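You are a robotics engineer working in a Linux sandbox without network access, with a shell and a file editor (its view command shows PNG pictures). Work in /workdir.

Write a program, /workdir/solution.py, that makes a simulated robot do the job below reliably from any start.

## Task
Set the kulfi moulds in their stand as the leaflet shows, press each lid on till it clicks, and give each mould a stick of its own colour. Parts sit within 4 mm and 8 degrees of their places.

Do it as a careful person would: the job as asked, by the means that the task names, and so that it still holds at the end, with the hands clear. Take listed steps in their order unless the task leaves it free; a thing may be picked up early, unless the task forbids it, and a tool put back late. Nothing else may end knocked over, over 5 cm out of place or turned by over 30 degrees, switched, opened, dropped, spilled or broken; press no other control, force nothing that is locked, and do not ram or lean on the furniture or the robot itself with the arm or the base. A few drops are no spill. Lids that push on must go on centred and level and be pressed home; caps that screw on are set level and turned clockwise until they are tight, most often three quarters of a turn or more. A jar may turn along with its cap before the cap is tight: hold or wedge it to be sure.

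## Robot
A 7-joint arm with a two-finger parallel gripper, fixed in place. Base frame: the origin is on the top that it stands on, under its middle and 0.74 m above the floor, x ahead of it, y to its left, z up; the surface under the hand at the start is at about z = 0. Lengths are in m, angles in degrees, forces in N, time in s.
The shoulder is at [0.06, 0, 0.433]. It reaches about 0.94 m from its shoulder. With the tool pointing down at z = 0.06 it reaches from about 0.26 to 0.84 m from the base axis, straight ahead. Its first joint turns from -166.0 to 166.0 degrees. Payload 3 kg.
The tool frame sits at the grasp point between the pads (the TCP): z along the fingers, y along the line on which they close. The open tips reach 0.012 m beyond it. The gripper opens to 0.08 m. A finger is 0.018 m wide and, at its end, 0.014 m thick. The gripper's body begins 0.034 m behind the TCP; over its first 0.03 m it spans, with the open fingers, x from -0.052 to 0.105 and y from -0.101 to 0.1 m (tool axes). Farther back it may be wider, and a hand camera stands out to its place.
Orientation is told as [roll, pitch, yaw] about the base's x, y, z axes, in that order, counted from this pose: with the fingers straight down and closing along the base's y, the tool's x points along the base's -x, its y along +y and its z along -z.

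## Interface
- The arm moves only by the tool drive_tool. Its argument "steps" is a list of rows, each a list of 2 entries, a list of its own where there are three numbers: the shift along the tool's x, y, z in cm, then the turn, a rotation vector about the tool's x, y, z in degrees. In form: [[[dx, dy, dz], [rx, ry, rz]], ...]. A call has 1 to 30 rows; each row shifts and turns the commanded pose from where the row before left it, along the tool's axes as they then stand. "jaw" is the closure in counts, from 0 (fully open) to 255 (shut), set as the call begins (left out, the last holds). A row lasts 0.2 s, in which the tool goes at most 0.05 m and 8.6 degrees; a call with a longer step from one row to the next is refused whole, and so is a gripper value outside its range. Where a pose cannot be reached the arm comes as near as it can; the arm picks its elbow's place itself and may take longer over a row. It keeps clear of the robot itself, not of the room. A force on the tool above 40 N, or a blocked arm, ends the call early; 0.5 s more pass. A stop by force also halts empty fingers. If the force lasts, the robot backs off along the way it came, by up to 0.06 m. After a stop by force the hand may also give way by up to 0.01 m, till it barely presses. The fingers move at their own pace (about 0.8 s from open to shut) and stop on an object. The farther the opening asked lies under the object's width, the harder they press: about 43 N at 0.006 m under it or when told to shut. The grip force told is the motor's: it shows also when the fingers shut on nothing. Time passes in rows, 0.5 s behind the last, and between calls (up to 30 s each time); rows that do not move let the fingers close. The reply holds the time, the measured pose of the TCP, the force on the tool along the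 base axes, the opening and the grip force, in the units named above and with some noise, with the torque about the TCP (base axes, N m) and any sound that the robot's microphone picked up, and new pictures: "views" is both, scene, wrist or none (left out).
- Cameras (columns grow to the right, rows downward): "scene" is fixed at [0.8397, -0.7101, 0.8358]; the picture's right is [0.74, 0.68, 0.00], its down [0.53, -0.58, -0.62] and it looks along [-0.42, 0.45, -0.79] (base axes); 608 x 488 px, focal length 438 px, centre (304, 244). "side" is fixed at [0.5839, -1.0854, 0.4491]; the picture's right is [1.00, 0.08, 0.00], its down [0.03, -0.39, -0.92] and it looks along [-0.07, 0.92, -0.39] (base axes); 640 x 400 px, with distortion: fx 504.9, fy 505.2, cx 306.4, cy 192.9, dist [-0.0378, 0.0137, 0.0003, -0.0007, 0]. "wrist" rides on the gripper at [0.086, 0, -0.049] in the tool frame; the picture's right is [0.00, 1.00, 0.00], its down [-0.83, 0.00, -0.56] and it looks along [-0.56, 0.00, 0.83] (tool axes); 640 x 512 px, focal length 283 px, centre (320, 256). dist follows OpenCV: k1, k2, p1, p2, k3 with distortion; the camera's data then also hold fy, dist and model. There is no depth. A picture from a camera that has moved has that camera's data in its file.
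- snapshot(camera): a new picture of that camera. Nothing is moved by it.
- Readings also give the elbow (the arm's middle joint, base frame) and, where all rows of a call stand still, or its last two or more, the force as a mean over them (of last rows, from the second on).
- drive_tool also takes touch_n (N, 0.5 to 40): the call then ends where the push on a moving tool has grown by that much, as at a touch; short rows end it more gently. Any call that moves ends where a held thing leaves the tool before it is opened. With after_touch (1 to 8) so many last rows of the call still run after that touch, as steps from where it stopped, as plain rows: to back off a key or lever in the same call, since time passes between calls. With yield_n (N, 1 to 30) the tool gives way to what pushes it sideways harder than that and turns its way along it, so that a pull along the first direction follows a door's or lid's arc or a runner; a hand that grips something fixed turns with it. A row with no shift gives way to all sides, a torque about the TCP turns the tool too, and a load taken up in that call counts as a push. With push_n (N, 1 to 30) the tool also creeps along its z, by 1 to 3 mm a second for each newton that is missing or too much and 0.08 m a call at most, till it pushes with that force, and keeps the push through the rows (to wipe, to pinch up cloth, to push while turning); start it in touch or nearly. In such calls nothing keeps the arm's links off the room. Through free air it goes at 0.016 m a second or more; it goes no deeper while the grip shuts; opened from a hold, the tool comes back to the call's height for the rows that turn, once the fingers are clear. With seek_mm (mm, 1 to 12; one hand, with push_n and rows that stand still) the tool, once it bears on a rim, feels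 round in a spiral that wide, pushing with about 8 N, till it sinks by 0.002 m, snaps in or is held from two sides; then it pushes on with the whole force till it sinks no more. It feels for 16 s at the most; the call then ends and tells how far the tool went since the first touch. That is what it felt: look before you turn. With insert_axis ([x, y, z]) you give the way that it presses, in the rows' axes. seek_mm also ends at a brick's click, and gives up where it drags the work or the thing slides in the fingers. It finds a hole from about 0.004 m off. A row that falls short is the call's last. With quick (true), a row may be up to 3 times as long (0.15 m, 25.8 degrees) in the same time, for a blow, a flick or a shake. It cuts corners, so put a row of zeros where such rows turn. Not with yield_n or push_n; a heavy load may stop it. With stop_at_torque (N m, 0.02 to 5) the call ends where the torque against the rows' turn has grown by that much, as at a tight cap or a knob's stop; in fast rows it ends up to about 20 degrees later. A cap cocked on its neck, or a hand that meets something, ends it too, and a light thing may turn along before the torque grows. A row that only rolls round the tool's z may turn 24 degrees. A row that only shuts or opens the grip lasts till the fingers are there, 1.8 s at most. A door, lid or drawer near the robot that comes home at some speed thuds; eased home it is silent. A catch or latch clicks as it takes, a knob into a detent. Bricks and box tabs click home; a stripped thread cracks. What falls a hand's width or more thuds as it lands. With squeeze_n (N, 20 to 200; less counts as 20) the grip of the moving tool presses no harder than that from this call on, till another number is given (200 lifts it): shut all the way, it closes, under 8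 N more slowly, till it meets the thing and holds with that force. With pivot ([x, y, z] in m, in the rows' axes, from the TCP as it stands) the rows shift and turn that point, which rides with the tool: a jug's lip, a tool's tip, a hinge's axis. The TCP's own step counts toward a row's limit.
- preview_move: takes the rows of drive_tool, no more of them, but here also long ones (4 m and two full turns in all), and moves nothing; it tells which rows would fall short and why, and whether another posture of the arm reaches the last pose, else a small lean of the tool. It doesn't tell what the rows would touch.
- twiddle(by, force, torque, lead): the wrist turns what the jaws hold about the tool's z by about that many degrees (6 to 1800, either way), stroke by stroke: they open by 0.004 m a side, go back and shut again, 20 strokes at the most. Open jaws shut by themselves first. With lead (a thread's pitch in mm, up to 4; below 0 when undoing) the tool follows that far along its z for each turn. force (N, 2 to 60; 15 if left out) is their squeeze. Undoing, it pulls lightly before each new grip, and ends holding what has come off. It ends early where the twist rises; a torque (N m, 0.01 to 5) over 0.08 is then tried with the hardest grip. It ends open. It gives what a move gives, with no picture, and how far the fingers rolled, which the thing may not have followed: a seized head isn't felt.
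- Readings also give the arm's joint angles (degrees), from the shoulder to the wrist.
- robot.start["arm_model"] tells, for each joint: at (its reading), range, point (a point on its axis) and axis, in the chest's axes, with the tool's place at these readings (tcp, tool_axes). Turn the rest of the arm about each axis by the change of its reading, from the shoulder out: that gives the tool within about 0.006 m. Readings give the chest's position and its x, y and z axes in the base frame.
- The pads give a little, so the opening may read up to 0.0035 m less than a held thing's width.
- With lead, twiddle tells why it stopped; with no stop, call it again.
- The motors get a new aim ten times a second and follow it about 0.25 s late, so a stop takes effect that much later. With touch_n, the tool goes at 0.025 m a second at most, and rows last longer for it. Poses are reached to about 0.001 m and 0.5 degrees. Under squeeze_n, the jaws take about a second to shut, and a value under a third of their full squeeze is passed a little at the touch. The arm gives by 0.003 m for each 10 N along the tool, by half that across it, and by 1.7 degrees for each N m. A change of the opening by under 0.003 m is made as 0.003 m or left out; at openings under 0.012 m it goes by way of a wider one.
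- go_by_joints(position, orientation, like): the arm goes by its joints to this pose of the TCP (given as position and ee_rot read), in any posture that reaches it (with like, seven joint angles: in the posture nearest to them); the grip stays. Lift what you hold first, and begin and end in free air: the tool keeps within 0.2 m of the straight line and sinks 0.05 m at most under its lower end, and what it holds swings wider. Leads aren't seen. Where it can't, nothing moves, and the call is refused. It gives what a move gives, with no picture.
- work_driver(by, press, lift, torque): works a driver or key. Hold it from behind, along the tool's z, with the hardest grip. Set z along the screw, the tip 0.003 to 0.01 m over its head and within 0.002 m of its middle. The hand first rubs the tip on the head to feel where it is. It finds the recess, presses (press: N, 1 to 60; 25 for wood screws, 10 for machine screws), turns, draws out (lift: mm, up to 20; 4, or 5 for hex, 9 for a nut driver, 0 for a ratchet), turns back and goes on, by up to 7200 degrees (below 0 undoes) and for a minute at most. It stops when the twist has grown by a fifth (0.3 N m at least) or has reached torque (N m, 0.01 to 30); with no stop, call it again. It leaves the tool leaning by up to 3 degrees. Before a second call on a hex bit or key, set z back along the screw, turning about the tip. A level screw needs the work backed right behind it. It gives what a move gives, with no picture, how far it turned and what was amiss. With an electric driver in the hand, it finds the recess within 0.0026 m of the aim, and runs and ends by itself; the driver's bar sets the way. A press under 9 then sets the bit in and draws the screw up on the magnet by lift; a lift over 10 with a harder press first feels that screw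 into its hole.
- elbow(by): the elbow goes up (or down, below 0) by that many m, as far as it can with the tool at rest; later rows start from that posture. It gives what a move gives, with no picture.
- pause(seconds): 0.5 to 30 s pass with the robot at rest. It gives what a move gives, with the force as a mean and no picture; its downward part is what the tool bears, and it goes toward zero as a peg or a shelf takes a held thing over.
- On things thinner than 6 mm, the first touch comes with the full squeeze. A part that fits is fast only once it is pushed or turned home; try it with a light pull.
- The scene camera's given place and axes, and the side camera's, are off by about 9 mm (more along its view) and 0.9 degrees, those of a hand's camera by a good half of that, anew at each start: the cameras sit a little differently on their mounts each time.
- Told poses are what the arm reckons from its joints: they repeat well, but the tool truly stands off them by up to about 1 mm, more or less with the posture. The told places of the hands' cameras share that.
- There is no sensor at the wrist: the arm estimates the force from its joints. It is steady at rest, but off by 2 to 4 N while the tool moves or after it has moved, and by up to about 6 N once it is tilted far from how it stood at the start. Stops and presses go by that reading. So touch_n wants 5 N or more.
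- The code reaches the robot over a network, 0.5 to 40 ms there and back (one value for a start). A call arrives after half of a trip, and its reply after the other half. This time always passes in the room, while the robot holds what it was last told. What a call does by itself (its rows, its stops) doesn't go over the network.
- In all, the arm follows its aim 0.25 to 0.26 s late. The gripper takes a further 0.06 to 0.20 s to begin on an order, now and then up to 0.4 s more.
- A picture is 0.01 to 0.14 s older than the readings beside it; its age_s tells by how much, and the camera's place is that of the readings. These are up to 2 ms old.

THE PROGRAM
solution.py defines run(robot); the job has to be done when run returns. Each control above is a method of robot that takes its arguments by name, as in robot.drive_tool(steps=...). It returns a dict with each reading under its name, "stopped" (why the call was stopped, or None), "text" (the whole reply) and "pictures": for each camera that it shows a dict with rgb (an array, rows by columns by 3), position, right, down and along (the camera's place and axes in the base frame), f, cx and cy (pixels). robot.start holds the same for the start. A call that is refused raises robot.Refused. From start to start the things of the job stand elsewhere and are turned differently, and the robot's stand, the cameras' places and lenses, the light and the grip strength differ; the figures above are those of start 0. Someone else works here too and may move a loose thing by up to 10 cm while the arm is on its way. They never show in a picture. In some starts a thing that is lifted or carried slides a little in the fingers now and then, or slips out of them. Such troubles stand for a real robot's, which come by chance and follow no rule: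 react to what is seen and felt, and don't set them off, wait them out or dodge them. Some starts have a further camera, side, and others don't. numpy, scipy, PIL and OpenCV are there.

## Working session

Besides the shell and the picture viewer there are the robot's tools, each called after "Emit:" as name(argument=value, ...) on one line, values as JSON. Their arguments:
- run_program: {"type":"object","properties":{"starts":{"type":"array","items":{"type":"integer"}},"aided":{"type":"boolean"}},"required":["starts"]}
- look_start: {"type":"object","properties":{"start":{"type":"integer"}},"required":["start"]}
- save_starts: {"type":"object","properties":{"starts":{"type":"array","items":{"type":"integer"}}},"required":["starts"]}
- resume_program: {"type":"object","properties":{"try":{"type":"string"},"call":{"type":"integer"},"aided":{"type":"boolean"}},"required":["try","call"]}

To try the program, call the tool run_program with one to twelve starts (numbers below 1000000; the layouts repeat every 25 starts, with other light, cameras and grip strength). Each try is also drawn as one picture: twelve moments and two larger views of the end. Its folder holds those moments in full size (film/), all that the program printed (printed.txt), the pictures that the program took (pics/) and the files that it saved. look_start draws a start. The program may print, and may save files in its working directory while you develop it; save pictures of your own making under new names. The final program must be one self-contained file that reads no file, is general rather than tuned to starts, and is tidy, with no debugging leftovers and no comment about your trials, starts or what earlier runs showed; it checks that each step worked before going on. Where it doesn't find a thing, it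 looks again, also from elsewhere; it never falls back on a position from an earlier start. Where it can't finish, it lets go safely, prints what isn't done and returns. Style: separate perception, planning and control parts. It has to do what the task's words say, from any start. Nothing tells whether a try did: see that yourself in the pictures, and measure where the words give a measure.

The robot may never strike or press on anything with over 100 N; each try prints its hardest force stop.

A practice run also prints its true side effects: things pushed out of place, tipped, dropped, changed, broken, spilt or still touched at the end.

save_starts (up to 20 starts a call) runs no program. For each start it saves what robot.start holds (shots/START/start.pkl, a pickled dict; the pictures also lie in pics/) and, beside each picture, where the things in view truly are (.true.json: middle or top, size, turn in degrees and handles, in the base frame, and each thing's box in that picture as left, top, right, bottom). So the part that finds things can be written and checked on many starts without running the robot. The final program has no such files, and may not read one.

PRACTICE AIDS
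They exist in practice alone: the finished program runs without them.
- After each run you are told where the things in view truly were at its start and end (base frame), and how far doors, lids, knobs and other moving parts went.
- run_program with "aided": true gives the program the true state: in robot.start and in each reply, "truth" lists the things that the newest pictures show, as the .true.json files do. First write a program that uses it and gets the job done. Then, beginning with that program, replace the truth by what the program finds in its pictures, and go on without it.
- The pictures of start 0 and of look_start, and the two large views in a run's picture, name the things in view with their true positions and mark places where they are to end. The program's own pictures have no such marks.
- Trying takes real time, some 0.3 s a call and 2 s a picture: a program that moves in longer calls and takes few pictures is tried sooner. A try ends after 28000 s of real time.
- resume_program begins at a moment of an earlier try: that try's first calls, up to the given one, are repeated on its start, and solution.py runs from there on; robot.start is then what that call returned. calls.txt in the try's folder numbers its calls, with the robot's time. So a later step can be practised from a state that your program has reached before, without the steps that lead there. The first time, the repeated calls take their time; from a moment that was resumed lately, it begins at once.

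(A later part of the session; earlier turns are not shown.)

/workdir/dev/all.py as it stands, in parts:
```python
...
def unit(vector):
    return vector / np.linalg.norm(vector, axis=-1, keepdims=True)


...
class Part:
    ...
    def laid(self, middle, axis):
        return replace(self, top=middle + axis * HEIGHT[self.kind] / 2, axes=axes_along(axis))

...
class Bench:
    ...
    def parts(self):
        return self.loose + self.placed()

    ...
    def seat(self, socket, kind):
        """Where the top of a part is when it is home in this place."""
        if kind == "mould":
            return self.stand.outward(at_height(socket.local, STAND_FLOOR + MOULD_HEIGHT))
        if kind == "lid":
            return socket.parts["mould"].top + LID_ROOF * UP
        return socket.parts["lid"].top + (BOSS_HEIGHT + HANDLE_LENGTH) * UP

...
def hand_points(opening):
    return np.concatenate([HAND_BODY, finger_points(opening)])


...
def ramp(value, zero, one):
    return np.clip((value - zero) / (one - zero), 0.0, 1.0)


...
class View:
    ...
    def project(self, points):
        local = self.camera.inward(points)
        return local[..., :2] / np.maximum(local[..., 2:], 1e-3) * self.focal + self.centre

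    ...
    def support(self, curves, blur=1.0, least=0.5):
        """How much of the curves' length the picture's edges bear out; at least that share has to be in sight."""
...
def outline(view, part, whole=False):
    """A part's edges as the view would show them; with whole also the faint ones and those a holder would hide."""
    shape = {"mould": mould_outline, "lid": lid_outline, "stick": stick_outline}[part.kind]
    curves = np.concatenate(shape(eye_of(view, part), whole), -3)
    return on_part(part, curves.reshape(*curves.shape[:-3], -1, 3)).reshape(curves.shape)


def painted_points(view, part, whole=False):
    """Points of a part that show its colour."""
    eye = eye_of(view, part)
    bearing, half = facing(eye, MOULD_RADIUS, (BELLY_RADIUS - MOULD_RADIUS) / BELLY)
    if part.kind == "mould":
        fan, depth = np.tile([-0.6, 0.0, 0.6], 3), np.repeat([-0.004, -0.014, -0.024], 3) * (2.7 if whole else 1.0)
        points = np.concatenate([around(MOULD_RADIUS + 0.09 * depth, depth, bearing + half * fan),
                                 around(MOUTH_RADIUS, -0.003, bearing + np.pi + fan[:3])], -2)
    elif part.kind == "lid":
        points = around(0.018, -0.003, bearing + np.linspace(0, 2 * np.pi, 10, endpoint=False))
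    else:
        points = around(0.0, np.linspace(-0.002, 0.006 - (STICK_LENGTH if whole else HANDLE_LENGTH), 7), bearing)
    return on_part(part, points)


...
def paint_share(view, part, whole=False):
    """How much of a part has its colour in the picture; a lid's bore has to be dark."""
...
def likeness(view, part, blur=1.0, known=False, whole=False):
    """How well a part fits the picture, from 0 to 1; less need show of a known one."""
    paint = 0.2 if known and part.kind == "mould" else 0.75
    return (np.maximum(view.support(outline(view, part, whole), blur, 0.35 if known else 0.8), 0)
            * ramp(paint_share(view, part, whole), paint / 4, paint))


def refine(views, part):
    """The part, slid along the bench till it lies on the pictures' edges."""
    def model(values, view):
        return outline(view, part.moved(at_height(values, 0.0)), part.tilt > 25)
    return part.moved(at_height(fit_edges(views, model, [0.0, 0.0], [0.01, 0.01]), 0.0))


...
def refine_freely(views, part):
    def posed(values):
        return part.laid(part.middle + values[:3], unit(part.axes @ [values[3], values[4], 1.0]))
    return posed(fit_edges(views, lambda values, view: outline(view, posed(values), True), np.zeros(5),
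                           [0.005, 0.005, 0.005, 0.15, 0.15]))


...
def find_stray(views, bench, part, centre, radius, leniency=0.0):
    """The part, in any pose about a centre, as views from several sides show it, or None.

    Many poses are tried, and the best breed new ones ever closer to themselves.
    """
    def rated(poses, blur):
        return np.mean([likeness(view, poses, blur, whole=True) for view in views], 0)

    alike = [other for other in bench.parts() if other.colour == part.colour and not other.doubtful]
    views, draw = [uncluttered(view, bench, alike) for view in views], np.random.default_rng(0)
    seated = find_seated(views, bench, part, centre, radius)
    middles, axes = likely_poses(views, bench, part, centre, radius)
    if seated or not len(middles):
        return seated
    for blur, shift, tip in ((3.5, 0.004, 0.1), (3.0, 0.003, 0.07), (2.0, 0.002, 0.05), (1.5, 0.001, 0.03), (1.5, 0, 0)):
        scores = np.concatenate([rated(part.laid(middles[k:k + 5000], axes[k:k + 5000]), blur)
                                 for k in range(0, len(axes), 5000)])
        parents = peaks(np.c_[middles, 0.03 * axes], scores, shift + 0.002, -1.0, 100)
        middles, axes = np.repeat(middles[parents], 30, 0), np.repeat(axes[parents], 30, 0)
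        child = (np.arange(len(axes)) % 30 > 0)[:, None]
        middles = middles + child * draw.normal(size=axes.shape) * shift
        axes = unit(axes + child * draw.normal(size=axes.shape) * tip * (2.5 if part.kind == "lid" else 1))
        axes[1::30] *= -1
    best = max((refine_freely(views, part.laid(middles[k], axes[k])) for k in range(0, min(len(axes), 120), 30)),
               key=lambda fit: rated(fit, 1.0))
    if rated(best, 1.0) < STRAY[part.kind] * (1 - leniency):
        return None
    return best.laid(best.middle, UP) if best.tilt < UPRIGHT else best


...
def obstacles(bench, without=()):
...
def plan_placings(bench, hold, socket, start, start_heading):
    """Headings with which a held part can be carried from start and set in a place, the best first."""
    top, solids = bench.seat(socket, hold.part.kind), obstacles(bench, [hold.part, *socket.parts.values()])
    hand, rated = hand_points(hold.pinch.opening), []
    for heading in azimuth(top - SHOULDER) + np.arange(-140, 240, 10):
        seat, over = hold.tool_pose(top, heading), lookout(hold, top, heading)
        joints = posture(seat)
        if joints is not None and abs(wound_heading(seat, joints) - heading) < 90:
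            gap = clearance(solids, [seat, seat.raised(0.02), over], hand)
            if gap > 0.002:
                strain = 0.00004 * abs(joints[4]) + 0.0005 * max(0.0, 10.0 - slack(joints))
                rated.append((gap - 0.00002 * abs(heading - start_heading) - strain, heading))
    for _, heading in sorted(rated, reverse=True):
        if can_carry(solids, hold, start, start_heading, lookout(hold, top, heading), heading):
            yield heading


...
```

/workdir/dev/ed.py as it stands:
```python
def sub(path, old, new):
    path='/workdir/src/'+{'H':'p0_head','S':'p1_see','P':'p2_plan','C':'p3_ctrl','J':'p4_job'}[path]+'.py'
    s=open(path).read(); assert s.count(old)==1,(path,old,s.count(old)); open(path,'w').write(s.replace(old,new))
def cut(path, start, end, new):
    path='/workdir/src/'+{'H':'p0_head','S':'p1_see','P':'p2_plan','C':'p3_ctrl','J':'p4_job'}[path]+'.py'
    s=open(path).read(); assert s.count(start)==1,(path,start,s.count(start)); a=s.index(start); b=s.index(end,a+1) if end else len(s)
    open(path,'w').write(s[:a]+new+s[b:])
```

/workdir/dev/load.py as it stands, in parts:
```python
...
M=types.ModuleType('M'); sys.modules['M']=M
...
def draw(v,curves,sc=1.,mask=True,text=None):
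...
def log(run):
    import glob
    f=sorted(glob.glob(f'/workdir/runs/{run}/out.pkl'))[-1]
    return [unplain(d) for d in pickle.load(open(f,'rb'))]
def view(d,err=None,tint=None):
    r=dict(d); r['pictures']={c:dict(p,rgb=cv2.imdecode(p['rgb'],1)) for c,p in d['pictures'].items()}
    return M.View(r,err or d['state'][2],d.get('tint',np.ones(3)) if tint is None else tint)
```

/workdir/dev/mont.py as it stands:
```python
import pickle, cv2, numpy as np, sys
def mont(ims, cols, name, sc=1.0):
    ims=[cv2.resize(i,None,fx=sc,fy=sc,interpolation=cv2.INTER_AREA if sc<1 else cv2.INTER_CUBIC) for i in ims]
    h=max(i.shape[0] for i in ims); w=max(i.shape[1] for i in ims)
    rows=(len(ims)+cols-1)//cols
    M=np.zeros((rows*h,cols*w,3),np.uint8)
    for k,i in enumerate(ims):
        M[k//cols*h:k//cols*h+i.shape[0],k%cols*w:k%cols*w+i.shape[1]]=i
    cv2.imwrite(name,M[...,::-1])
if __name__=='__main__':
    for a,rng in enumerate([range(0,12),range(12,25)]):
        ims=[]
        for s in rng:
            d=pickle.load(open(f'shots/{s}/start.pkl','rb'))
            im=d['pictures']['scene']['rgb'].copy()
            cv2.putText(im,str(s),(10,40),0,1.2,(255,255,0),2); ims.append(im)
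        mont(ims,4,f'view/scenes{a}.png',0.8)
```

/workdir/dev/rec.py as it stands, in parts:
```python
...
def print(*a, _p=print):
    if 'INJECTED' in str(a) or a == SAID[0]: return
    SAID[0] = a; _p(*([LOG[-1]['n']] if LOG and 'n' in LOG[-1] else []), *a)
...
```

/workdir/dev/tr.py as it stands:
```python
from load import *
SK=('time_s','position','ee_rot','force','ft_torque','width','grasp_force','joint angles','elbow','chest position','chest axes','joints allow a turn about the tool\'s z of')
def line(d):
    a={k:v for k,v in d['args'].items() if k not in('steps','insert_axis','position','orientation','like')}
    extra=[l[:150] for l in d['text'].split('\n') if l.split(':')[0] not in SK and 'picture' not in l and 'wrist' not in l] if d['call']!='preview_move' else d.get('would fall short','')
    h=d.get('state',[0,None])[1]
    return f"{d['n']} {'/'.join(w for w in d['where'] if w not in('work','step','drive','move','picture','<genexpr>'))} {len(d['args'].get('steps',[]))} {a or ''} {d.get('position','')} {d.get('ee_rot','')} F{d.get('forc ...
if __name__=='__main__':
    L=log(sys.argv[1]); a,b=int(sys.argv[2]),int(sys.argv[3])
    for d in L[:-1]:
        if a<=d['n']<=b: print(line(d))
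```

View /workdir/view/a.png

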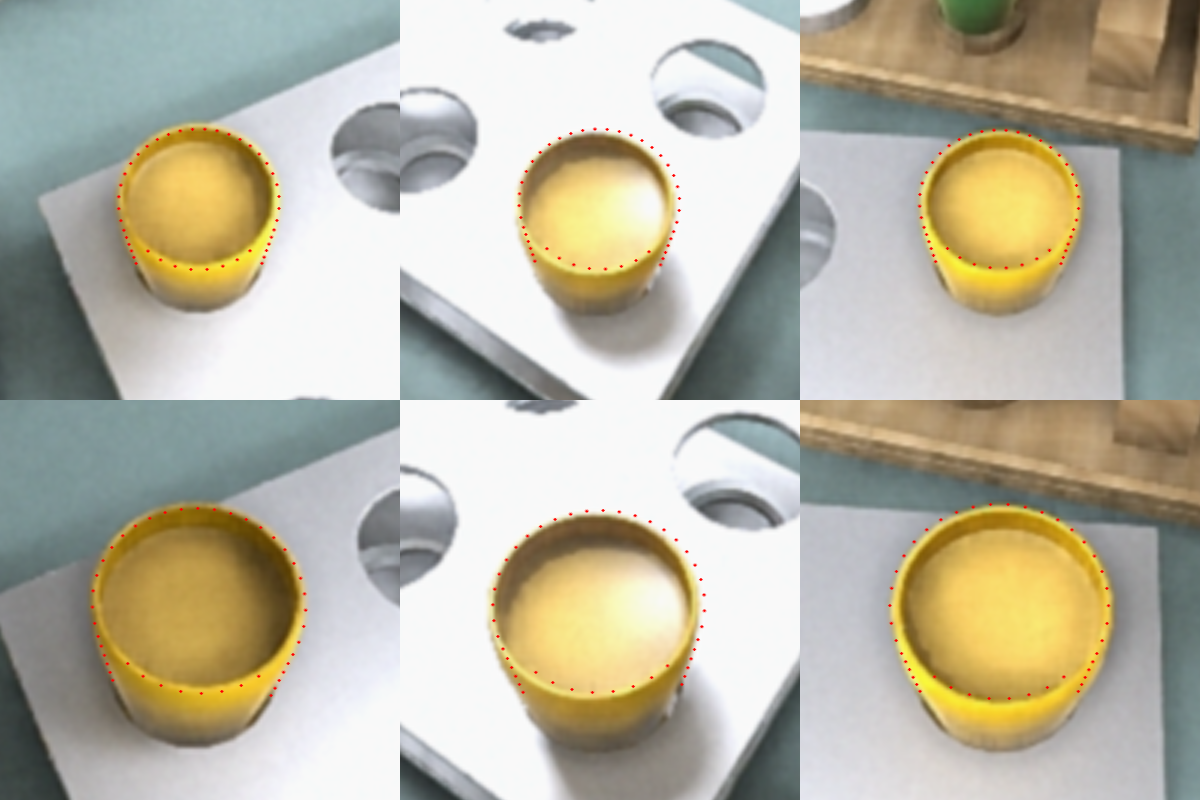

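```bash
cd /workdir/dev; python3 tr.py 028_start12 384 440 | cut -c1-190
```

```text
384 pick/close_on/set_jaws 1 {'jaw': 255, 'squeeze_n': 30} [0.2596, 0.1864, 0.0819] [-0.1, -0.2, 72.8] F[-0.1, -1.2, -0.7] w0.041 ['mean force: [0.0, -1.17, -0.63]']
385 pick 3  [0.2591, 0.186, 0.1072] [-0.1, -0.2, 72.8] F[0.9, 0.6, -1.6] w0.041  H[ 0.2  0.  -1.1]/-0.0
386 pick 4  [0.3176, 0.241, 0.2053] [-0.1, -0.2, 72.8] F[-0.1, -0.7, -1.6] w0.041  H[ 0.2  0.  -1.1]/-0.0
387 place/carry_over/can_drive 2    F w  H[ 0.2  0.  -1.1]/-0.0
388 place/carry_over 6  [0.4538, 0.199, 0.2047] [0.1, 0.2, 116.7] F[-0.5, -0.6, -1.5] w0.041  H[ 0.2  0.  -1.1]/-0.0
389 place/take_aim/look 1 {'views': 'wrist'} [0.4538, 0.1989, 0.2051] [0.1, 0.2, 116.6] F[-0.4, -0.6, -1.5] w0.041 ['mean force: [-0.54, -0.49, -1.47]'] H[ 0.2  0.  -1.1]/-0.0
390 place 4 {'touch_n': 8} [0.4544, 0.1997, 0.1475] [-0.3, -0.1, 116.6] F[0.7, 0.1, -1.4] w0.041 ["stopped in row 4: the force on the tool changed by as much as was asked; the commanded pose
391 <module>/reorient/rise 4  [0.454, 0.1998, 0.2503] [-0.2, -0.5, 116.6] F[-0.2, 0.5, -1.4] w0.041  H[ 0.4  0.4 -1.5]/0.4
392 reorient/inspect_stand/look_at/rise 3  [0.4544, 0.1995, 0.3201] [-0.1, -0.5, 116.6] F[-0.4, 0.7, -2.0] w0.041  H[ 0.4  0.4 -1.5]/0.4
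393 reorient/inspect_stand/look_at/can_drive 1    F w  H[ 0.4  0.4 -1.5]/0.4
394 reorient/inspect_stand/look_at 5  [0.5186, 0.1776, 0.4451] [-0.2, -0.6, 120.2] F[-0.4, 0.3, -1.7] w0.041  H[ 0.4  0.4 -1.5]/0.4
395 reorient/inspect_stand/look_at/look 1 {'views': 'wrist'} [0.5184, 0.1778, 0.4447] [-0.2, -0.6, 120.2] F[-0.6, 0.2, -1.7] w0.041 ['mean force: [-0.48, 0.23, -1.8]'] H[ 0.4  0.4 -1.5]/0.4
396 place/carry_over/can_drive 2    F w  H[ 0.4  0.4 -1.5]/0.4
397 place/carry_over 8  [0.4538, 0.2004, 0.2045] [-0.4, -0.8, 146.8] F[-0.5, 0.4, -1.0] w0.041  H[ 0.4  0.4 -1.5]/0.4
398 place/take_aim/look 1 {'views': 'wrist'} [0.4538, 0.2006, 0.205] [-0.4, -0.8, 146.8] F[-0.4, 0.5, -0.7] w0.041 ['mean force: [-0.48, 0.63, -0.77]'] H[ 0.4  0.4 -1.5]/0.4
399 place 4 {'touch_n': 8} [0.4537, 0.2007, 0.1476] [-0.4, -0.4, 146.8] F[-0.6, -0.1, -0.6] w0.0407 ["stopped in row 4: the force on the tool changed by as much as was asked; the commanded p
400 <module>/reorient/rise 4  [0.4529, 0.2003, 0.25] [-0.4, -0.4, 146.8] F[-0.7, -0.4, -2.2] w0.0407  H[ 0.5  0.3 -1.4]/0.2
401 reorient/inspect_stand/look_at/rise 3  [0.4532, 0.2004, 0.3203] [-0.4, -0.5, 146.8] F[-0.4, -0.4, -1.5] w0.0407  H[ 0.5  0.3 -1.4]/0.2
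402 reorient/inspect_stand/look_at/can_drive 1    F w  H[ 0.5  0.3 -1.4]/0.2
403 reorient/inspect_stand/look_at 5  [0.5137, 0.1745, 0.4448] [-0.1, -0.5, 150.1] F[0.5, -0.5, -2.1] w0.0407  H[ 0.5  0.3 -1.4]/0.2
404 reorient/inspect_stand/look_at/look 1 {'views': 'wrist'} [0.5136, 0.1747, 0.4447] [-0.2, -0.4, 150.1] F[0.3, -0.7, -2.1] w0.0407 ['mean force: [0.29, -0.78, -2.07]'] H[ 0.5  0.3 -1.4]/0.
405 <module>/set_down/can_drive 6    F w  H[ 0.5  0.3 -1.4]/0.2
406 set_down 30  [0.5697, 0.0611, 0.2385] [-0.2, -0.2, -59.8] F[-1.0, -0.4, -1.6] w0.0407  H[ 0.5  0.3 -1.4]/0.2
407 set_down 5  [0.5794, 0.0415, 0.2045] [0.0, -0.3, -95.1] F[-0.3, 0.8, -1.9] w0.0407  H[ 0.5  0.3 -1.4]/0.2
408 <module>/set_down 4 {'touch_n': 8} [0.5789, 0.0421, 0.0938] [0.0, -0.2, -95.1] F[1.0, 0.8, -1.6] w0.0407  H[ 0.5  0.3 -1.4]/0.2
409 set_down/descend 11 {'touch_n': 6} [0.5799, 0.0421, 0.0735] [-0.1, -0.3, -95.1] F[-1.2, 0.5, 0.4] w0.0407 ["stopped in row 11: the force on the tool changed by as much as was asked; the 
410 set_down/let_go/set_jaws 1 {'jaw': 45} [0.5799, 0.0421, 0.0735] [-0.1, -0.3, -95.1] F[-1.4, 0.7, 0.0] w0.0659 ['mean force: [-1.14, 0.67, 0.14]'] H[ 0.5  0.3 -1.4]/0.2
411 set_down/let_go 3  [0.5793, 0.0416, 0.1234] [-0.1, -0.3, -95.0] F[-0.1, 0.9, -1.0] w0.0659 
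412 examine/look_round/fly_to/rise 7  [0.5795, 0.0417, 0.3205] [0.0, -0.3, -95.0] F[0.8, -0.5, -1.8] w0.0659 
413 clear_doubts/examine/look_round/fly_to 0  [0.46, 0.217, 0.3208] [0.1, -0.1, 66.9] F[0.6, -0.8, -1.5] w0.0659 
414 examine/look_round/fly_to 5  [0.4596, 0.2164, 0.1841] [0.1, 0.0, 66.8] F[0.3, 0.6, -0.7] w0.0659 
415 clear_doubts/examine/look_round/look 1 {'views': 'wrist'} [0.4595, 0.2162, 0.1844] [0.1, -0.1, 66.8] F[0.4, 0.5, -0.9] w0.0659 ['mean force: [0.33, 0.37, -0.83]']
416 examine/look_round/fly_to/rise 5  [0.4593, 0.2162, 0.3206] [0.1, -0.1, 66.8] F[0.4, 0.3, -1.7] w0.0659 
417 clear_doubts/examine/look_round/fly_to 0  [0.4641, 0.1861, 0.3201] [0.1, 0.0, -53.0] F[-0.3, 0.5, -1.2] w0.0659 
418 examine/look_round/fly_to 5  [0.4634, 0.1858, 0.1846] [0.1, 0.0, -52.9] F[1.0, 0.6, -0.5] w0.0659 
419 clear_doubts/examine/look_round/look 1 {'views': 'wrist'} [0.4635, 0.1856, 0.1849] [0.1, 0.0, -52.9] F[0.8, 0.8, -0.5] w0.0659 ['mean force: [0.76, 0.73, -0.44]']
420 examine/look_round/fly_to/rise 5  [0.4631, 0.1857, 0.3206] [0.1, 0.0, -52.9] F[0.9, -0.4, -1.3] w0.0659 
421 clear_doubts/examine/look_round/fly_to 0  [0.436, 0.1982, 0.3204] [-0.1, 0.0, -173.0] F[0.7, 1.0, -2.2] w0.0659 
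422 examine/look_round/fly_to 5  [0.4358, 0.1979, 0.1845] [-0.1, -0.1, -173.1] F[0.2, 0.3, -0.4] w0.0659 
423 clear_doubts/examine/look_round/look 1 {'views': 'wrist'} [0.4357, 0.1978, 0.1848] [-0.1, 0.0, -173.1] F[-0.1, 0.4, -0.6] w0.0659 ['mean force: [-0.01, 0.39, -0.65]']
424 examine/look_round/fly_to/rise 5  [0.4353, 0.1985, 0.3205] [-0.1, 0.0, -173.1] F[-0.2, 0.0, -2.0] w0.0659 
425 clear_doubts/examine/look_round/fly_to 0  [0.5931, 0.0551, 0.32] [0.1, 0.1, 44.8] F[-0.4, 0.2, -0.2] w0.0659 
426 examine/look_round/fly_to 5  [0.5929, 0.0549, 0.1765] [0.0, 0.1, 44.9] F[-0.2, -0.7, -0.6] w0.0659 
427 clear_doubts/examine/look_round/look 1 {'views': 'wrist'} [0.5931, 0.0548, 0.1763] [0.1, 0.1, 44.8] F[-0.2, -0.5, -0.5] w0.0659 ['mean force: [0.02, -0.63, -0.55]']
428 examine/look_round/fly_to/rise 5  [0.5931, 0.0552, 0.3206] [0.1, 0.1, 44.8] F[-0.4, -0.3, -0.8] w0.0659 
429 clear_doubts/examine/look_round/fly_to 0  [0.5849, 0.0251, 0.3199] [0.2, -0.1, -75.5] F[0.7, 0.7, -1.2] w0.0659 
430 examine/look_round/fly_to 5  [0.5853, 0.0258, 0.1763] [0.2, -0.1, -75.4] F[-1.1, -1.0, -0.3] w0.0659 
431 clear_doubts/examine/look_round/look 1 {'views': 'wrist'} [0.5849, 0.0257, 0.1764] [0.1, -0.1, -75.4] F[-1.0, -0.9, -0.3] w0.0659 ['mean force: [-1.1, -0.95, -0.42]']
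432 examine/look_round/fly_to/rise 5  [0.5842, 0.0258, 0.3204] [0.2, -0.1, -75.3] F[-0.4, -0.6, -1.4] w0.0659 
433 clear_doubts/examine/look_round/fly_to 0  [0.5636, 0.0471, 0.3198] [0.0, 0.2, 164.7] F[-0.4, 0.2, 0.2] w0.0659 
434 examine/look_round/fly_to 5  [0.5636, 0.0471, 0.1763] [0.0, 0.1, 164.7] F[0.0, -0.2, 0.1] w0.0659 
435 clear_doubts/examine/look_round/look 1 {'views': 'wrist'} [0.5633, 0.0469, 0.1765] [0.0, 0.2, 164.7] F[0.1, -0.1, -0.4] w0.0659 ['mean force: [-0.04, 0.0, -0.16]']
436 <module>/reorient/rise 3  [0.5635, 0.0474, 0.2505] [0.0, 0.2, 164.6] F[0.9, 0.2, -0.8] w0.0659 
437 _run_code/<module>/reorient/set_jaws 1 {'jaw': 0} [0.5636, 0.0475, 0.2505] [0.0, 0.2, 164.6] F[0.9, 0.2, -0.6] w0.0799 ['mean force: [0.86, 0.27, -0.59]']
438 inspect_stand/look_at/fly_to/rise 3  [0.5631, 0.0476, 0.3204] [0.1, 0.2, 164.7] F[-0.6, -0.7, -1.8] w0.0799 
439 reorient/inspect_stand/look_at/fly_to 0  [0.5239, 0.1693, 0.3202] [-0.1, 0.1, 89.9] F[0.4, -0.4, -0.4] w0.0799 
440 inspect_stand/look_at/fly_to 2  [0.5239, 0.1693, 0.2664] [-0.1, 0.1, 90.0] F[-0.4, -0.2, -0.4] w0.0799 
```

```bash
cd /workdir/dev; cat > t28.py <<'E'
from load import *
L=log('028_start12')
ds=[d for d in L[:-1] if d.get('pictures') and d['n'] in (427,431,435)]
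b=ds[-1]['state'][0]; vs=[view(d) for d in ds]; ims=[]
print([(str(p),p.top.round(3),p.doubtful) for p in b.loose if p.kind=='mould'])
part=[p for p in b.loose if p.doubtful][-1]
f=M.find_stray(vs,b,part,part.middle,.045)
u=M.refine(vs,part.laid(part.middle,M.UP)); g=M.refine_freely(vs,u)
for p in (f,u,g):
    print(p.middle,p.tilt,[round(float(M.likeness(v,p,1.,whole=True)),2) for v in vs],[round(float(M.paint_share(v,p,True)),2) for v in vs],[round(float(v.support(M.outline(v,p,True),1.,.8)),2) for v in vs])
for p in (f,g):
  for v in vs:
    im=draw(v,[M.outline(v,p,True)],3); x,y=(np.array([640,512])-v.project(u.middle))*3
    im=cv2.copyMakeBorder(im,200,200,200,200,0); ims.append(im[int(y):int(y)+400,int(x):int(x)+400])
mont(ims,3,'/workdir/view/a.png',1)
E
rm ../view/a.png; python3 t28.py
```

```text
[('pink mould', array([0.181, 0.195, 0.083]), False), ('green mould', array([0.863, 0.176, 0.083]), False), ('yellow mould', array([0.58 , 0.043, 0.075]), True)]Traceback (most recent call last):
  File "/workdir/dev/t28.py", line 10, in <module>
    print(p.middle,p.tilt,[round(float(M.likeness(v,p,1.,whole=True)),2) for v in vs],[round(float(M.paint_share(v,p,True)),2) for v in vs],[round(float(v.support(M.outline(v,p,True),1.,.8)),2) for v in vs])
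          ^^^^^^^^
AttributeError: 'NoneType' object has no attribute 'middle'
```

View /workdir/view/a.png

```text
The path /workdir/view/a.png does not exist. Please provide a valid path.
```

```bash
cd /workdir/dev; sed -i 's/part.middle,.045)/part.middle,.045,.95)/' t28.py; python3 t28.py
```

```text
[('pink mould', array([0.181, 0.195, 0.083]), False), ('green mould', array([0.863, 0.176, 0.083]), False), ('yellow mould', array([0.58 , 0.043, 0.075]), True)]
[0.5814 0.0406 0.0358] 4.255302310140263 [0.42, 0.36, 0.51] [0.46, 0.41, 0.5] [0.87, 0.89, 0.92]
[0.5802 0.0428 0.0374] 0.0 [0.54, 0.37, 0.54] [0.5, 0.42, 0.5] [0.97, 0.9, 0.97]
[0.5803 0.0426 0.0363] 0.3806751084896017 [0.54, 0.31, 0.53] [0.5, 0.38, 0.49] [0.97, 0.92, 0.97]
```

View /workdir/view/a.png

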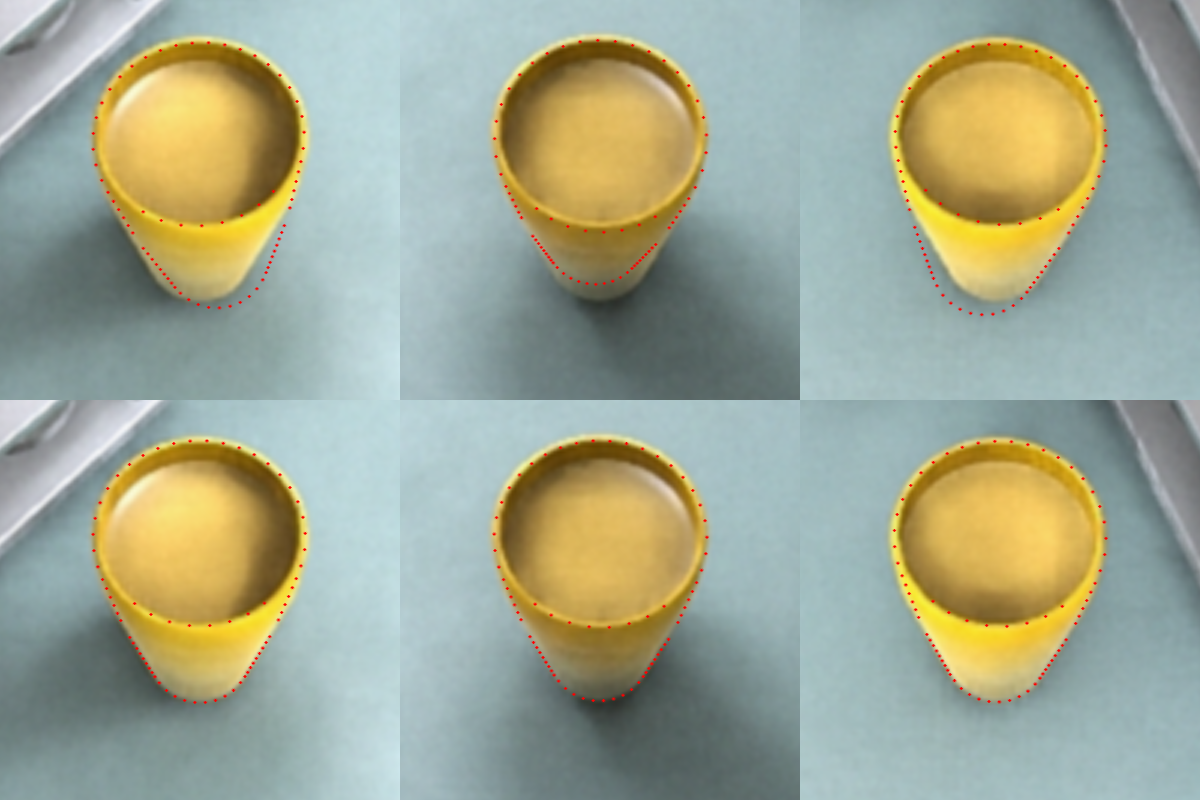

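```bash
cd /workdir/dev; python3 - <<'E'
from ed import *
sub('S','''        fan, depth = np.tile([-0.6, 0.0, 0.6], 3), np.repeat([-0.004, -0.014, -0.024], 3) * (2.7 if whole else 1.0)
''','''        # At a grazing angle the wall mirrors the bench, so its lower part counts only when seen from the side.
        side_on = ramp(np.abs(unit(eye)[..., 2:]), 0.8, 0.55) * whole
        fan, depth = np.tile([-0.6, 0.0, 0.6], 3), np.repeat([-0.004, -0.014, -0.024], 3) * (1 + 1.7 * side_on)
''')
sub('S','''    best = max((refine_freely(views, part.laid(middles[k], axes[k])) for k in range(0, min(len(axes), 120), 30)),
               key=lambda fit: rated(fit, 1.0))
''','''    guesses = [part] + [part.laid(middle, axis) for middle, axis in zip(middles[:120:30], axes[:120:30])]
    best = max((refine_freely(views, guess) for guess in guesses), key=lambda fit: rated(fit, 1.0))
''')
sub('P','''    top, solids = bench.seat(socket, hold.part.kind), obstacles(bench, [hold.part, *socket.parts.values()])
    hand, rated = hand_points(hold.pinch.opening), []
''','''    top, solids = bench.seat(socket, hold.part.kind), obstacles(bench, [hold.part, *socket.parts.values()])
    hand, rated = hand_points(hold.pinch.opening), []
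''')
E
python3 t28.py; (timeout 570 python3 strays.py run)
```

```text
[('pink mould', array([0.181, 0.195, 0.083]), False), ('green mould', array([0.863, 0.176, 0.083]), False), ('yellow mould', array([0.58 , 0.043, 0.075]), True)]
[0.5802 0.0426 0.0362] 0.0 [0.97, 0.65, 0.97] [0.83, 0.59, 0.83] [0.97, 0.9, 0.97]
[0.5802 0.0428 0.0374] 0.0 [0.97, 0.66, 0.97] [0.9, 0.6, 0.88] [0.97, 0.9, 0.97]
[0.5803 0.0426 0.0363] 0.3806751084896017 [0.97, 0.62, 0.97] [0.84, 0.57, 0.84] [0.97, 0.92, 0.97]
020_start401 115 yellow mould found None truth (array([ 0.185, -0.188,  0.019]), 85, 'd0.19')
020_start416 272 pink mould found (array([-0.206,  0.032,  0.06 ]), 150) truth (array([-0.227,  0.052,  0.026]), 85, 'd0.21')
021_start502 588 white lid found None truth None
021_start505 1019 green stick found (array([-0.193,  0.028,  0.015]), 91) truth None
021_start511 585 white lid found (array([ 0.118, -0.055,  0.025]), 115) truth None
021_start511 1191 white lid found (array([0.095, 0.002, 0.072]), 120) truth None
021_start517 648 white lid found (array([0.034, 0.002, 0.058]), 178) truth None
44 of 51
```

```bash
cd /workdir; dev/build.sh; cp -r src bak/src_029; cat dev/build.sh; du -sh runs; df -h . | tail -1
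```

```text
#!/bin/bash
cd /workdir; cat src/p*.py > solution.py
if [ "$1" != final ]; then cat dev/rec.py >> solution.py; fi
if [ -n "$DROP" ]; then echo "DROP = $DROP" >> solution.py; fi
python -m pyflakes solution.py 2>/dev/null; python -c "import ast;ast.parse(open('/workdir/solution.py').read())"
9.3G	runs
/dev/vda        252G   12G   70G  15% /
```

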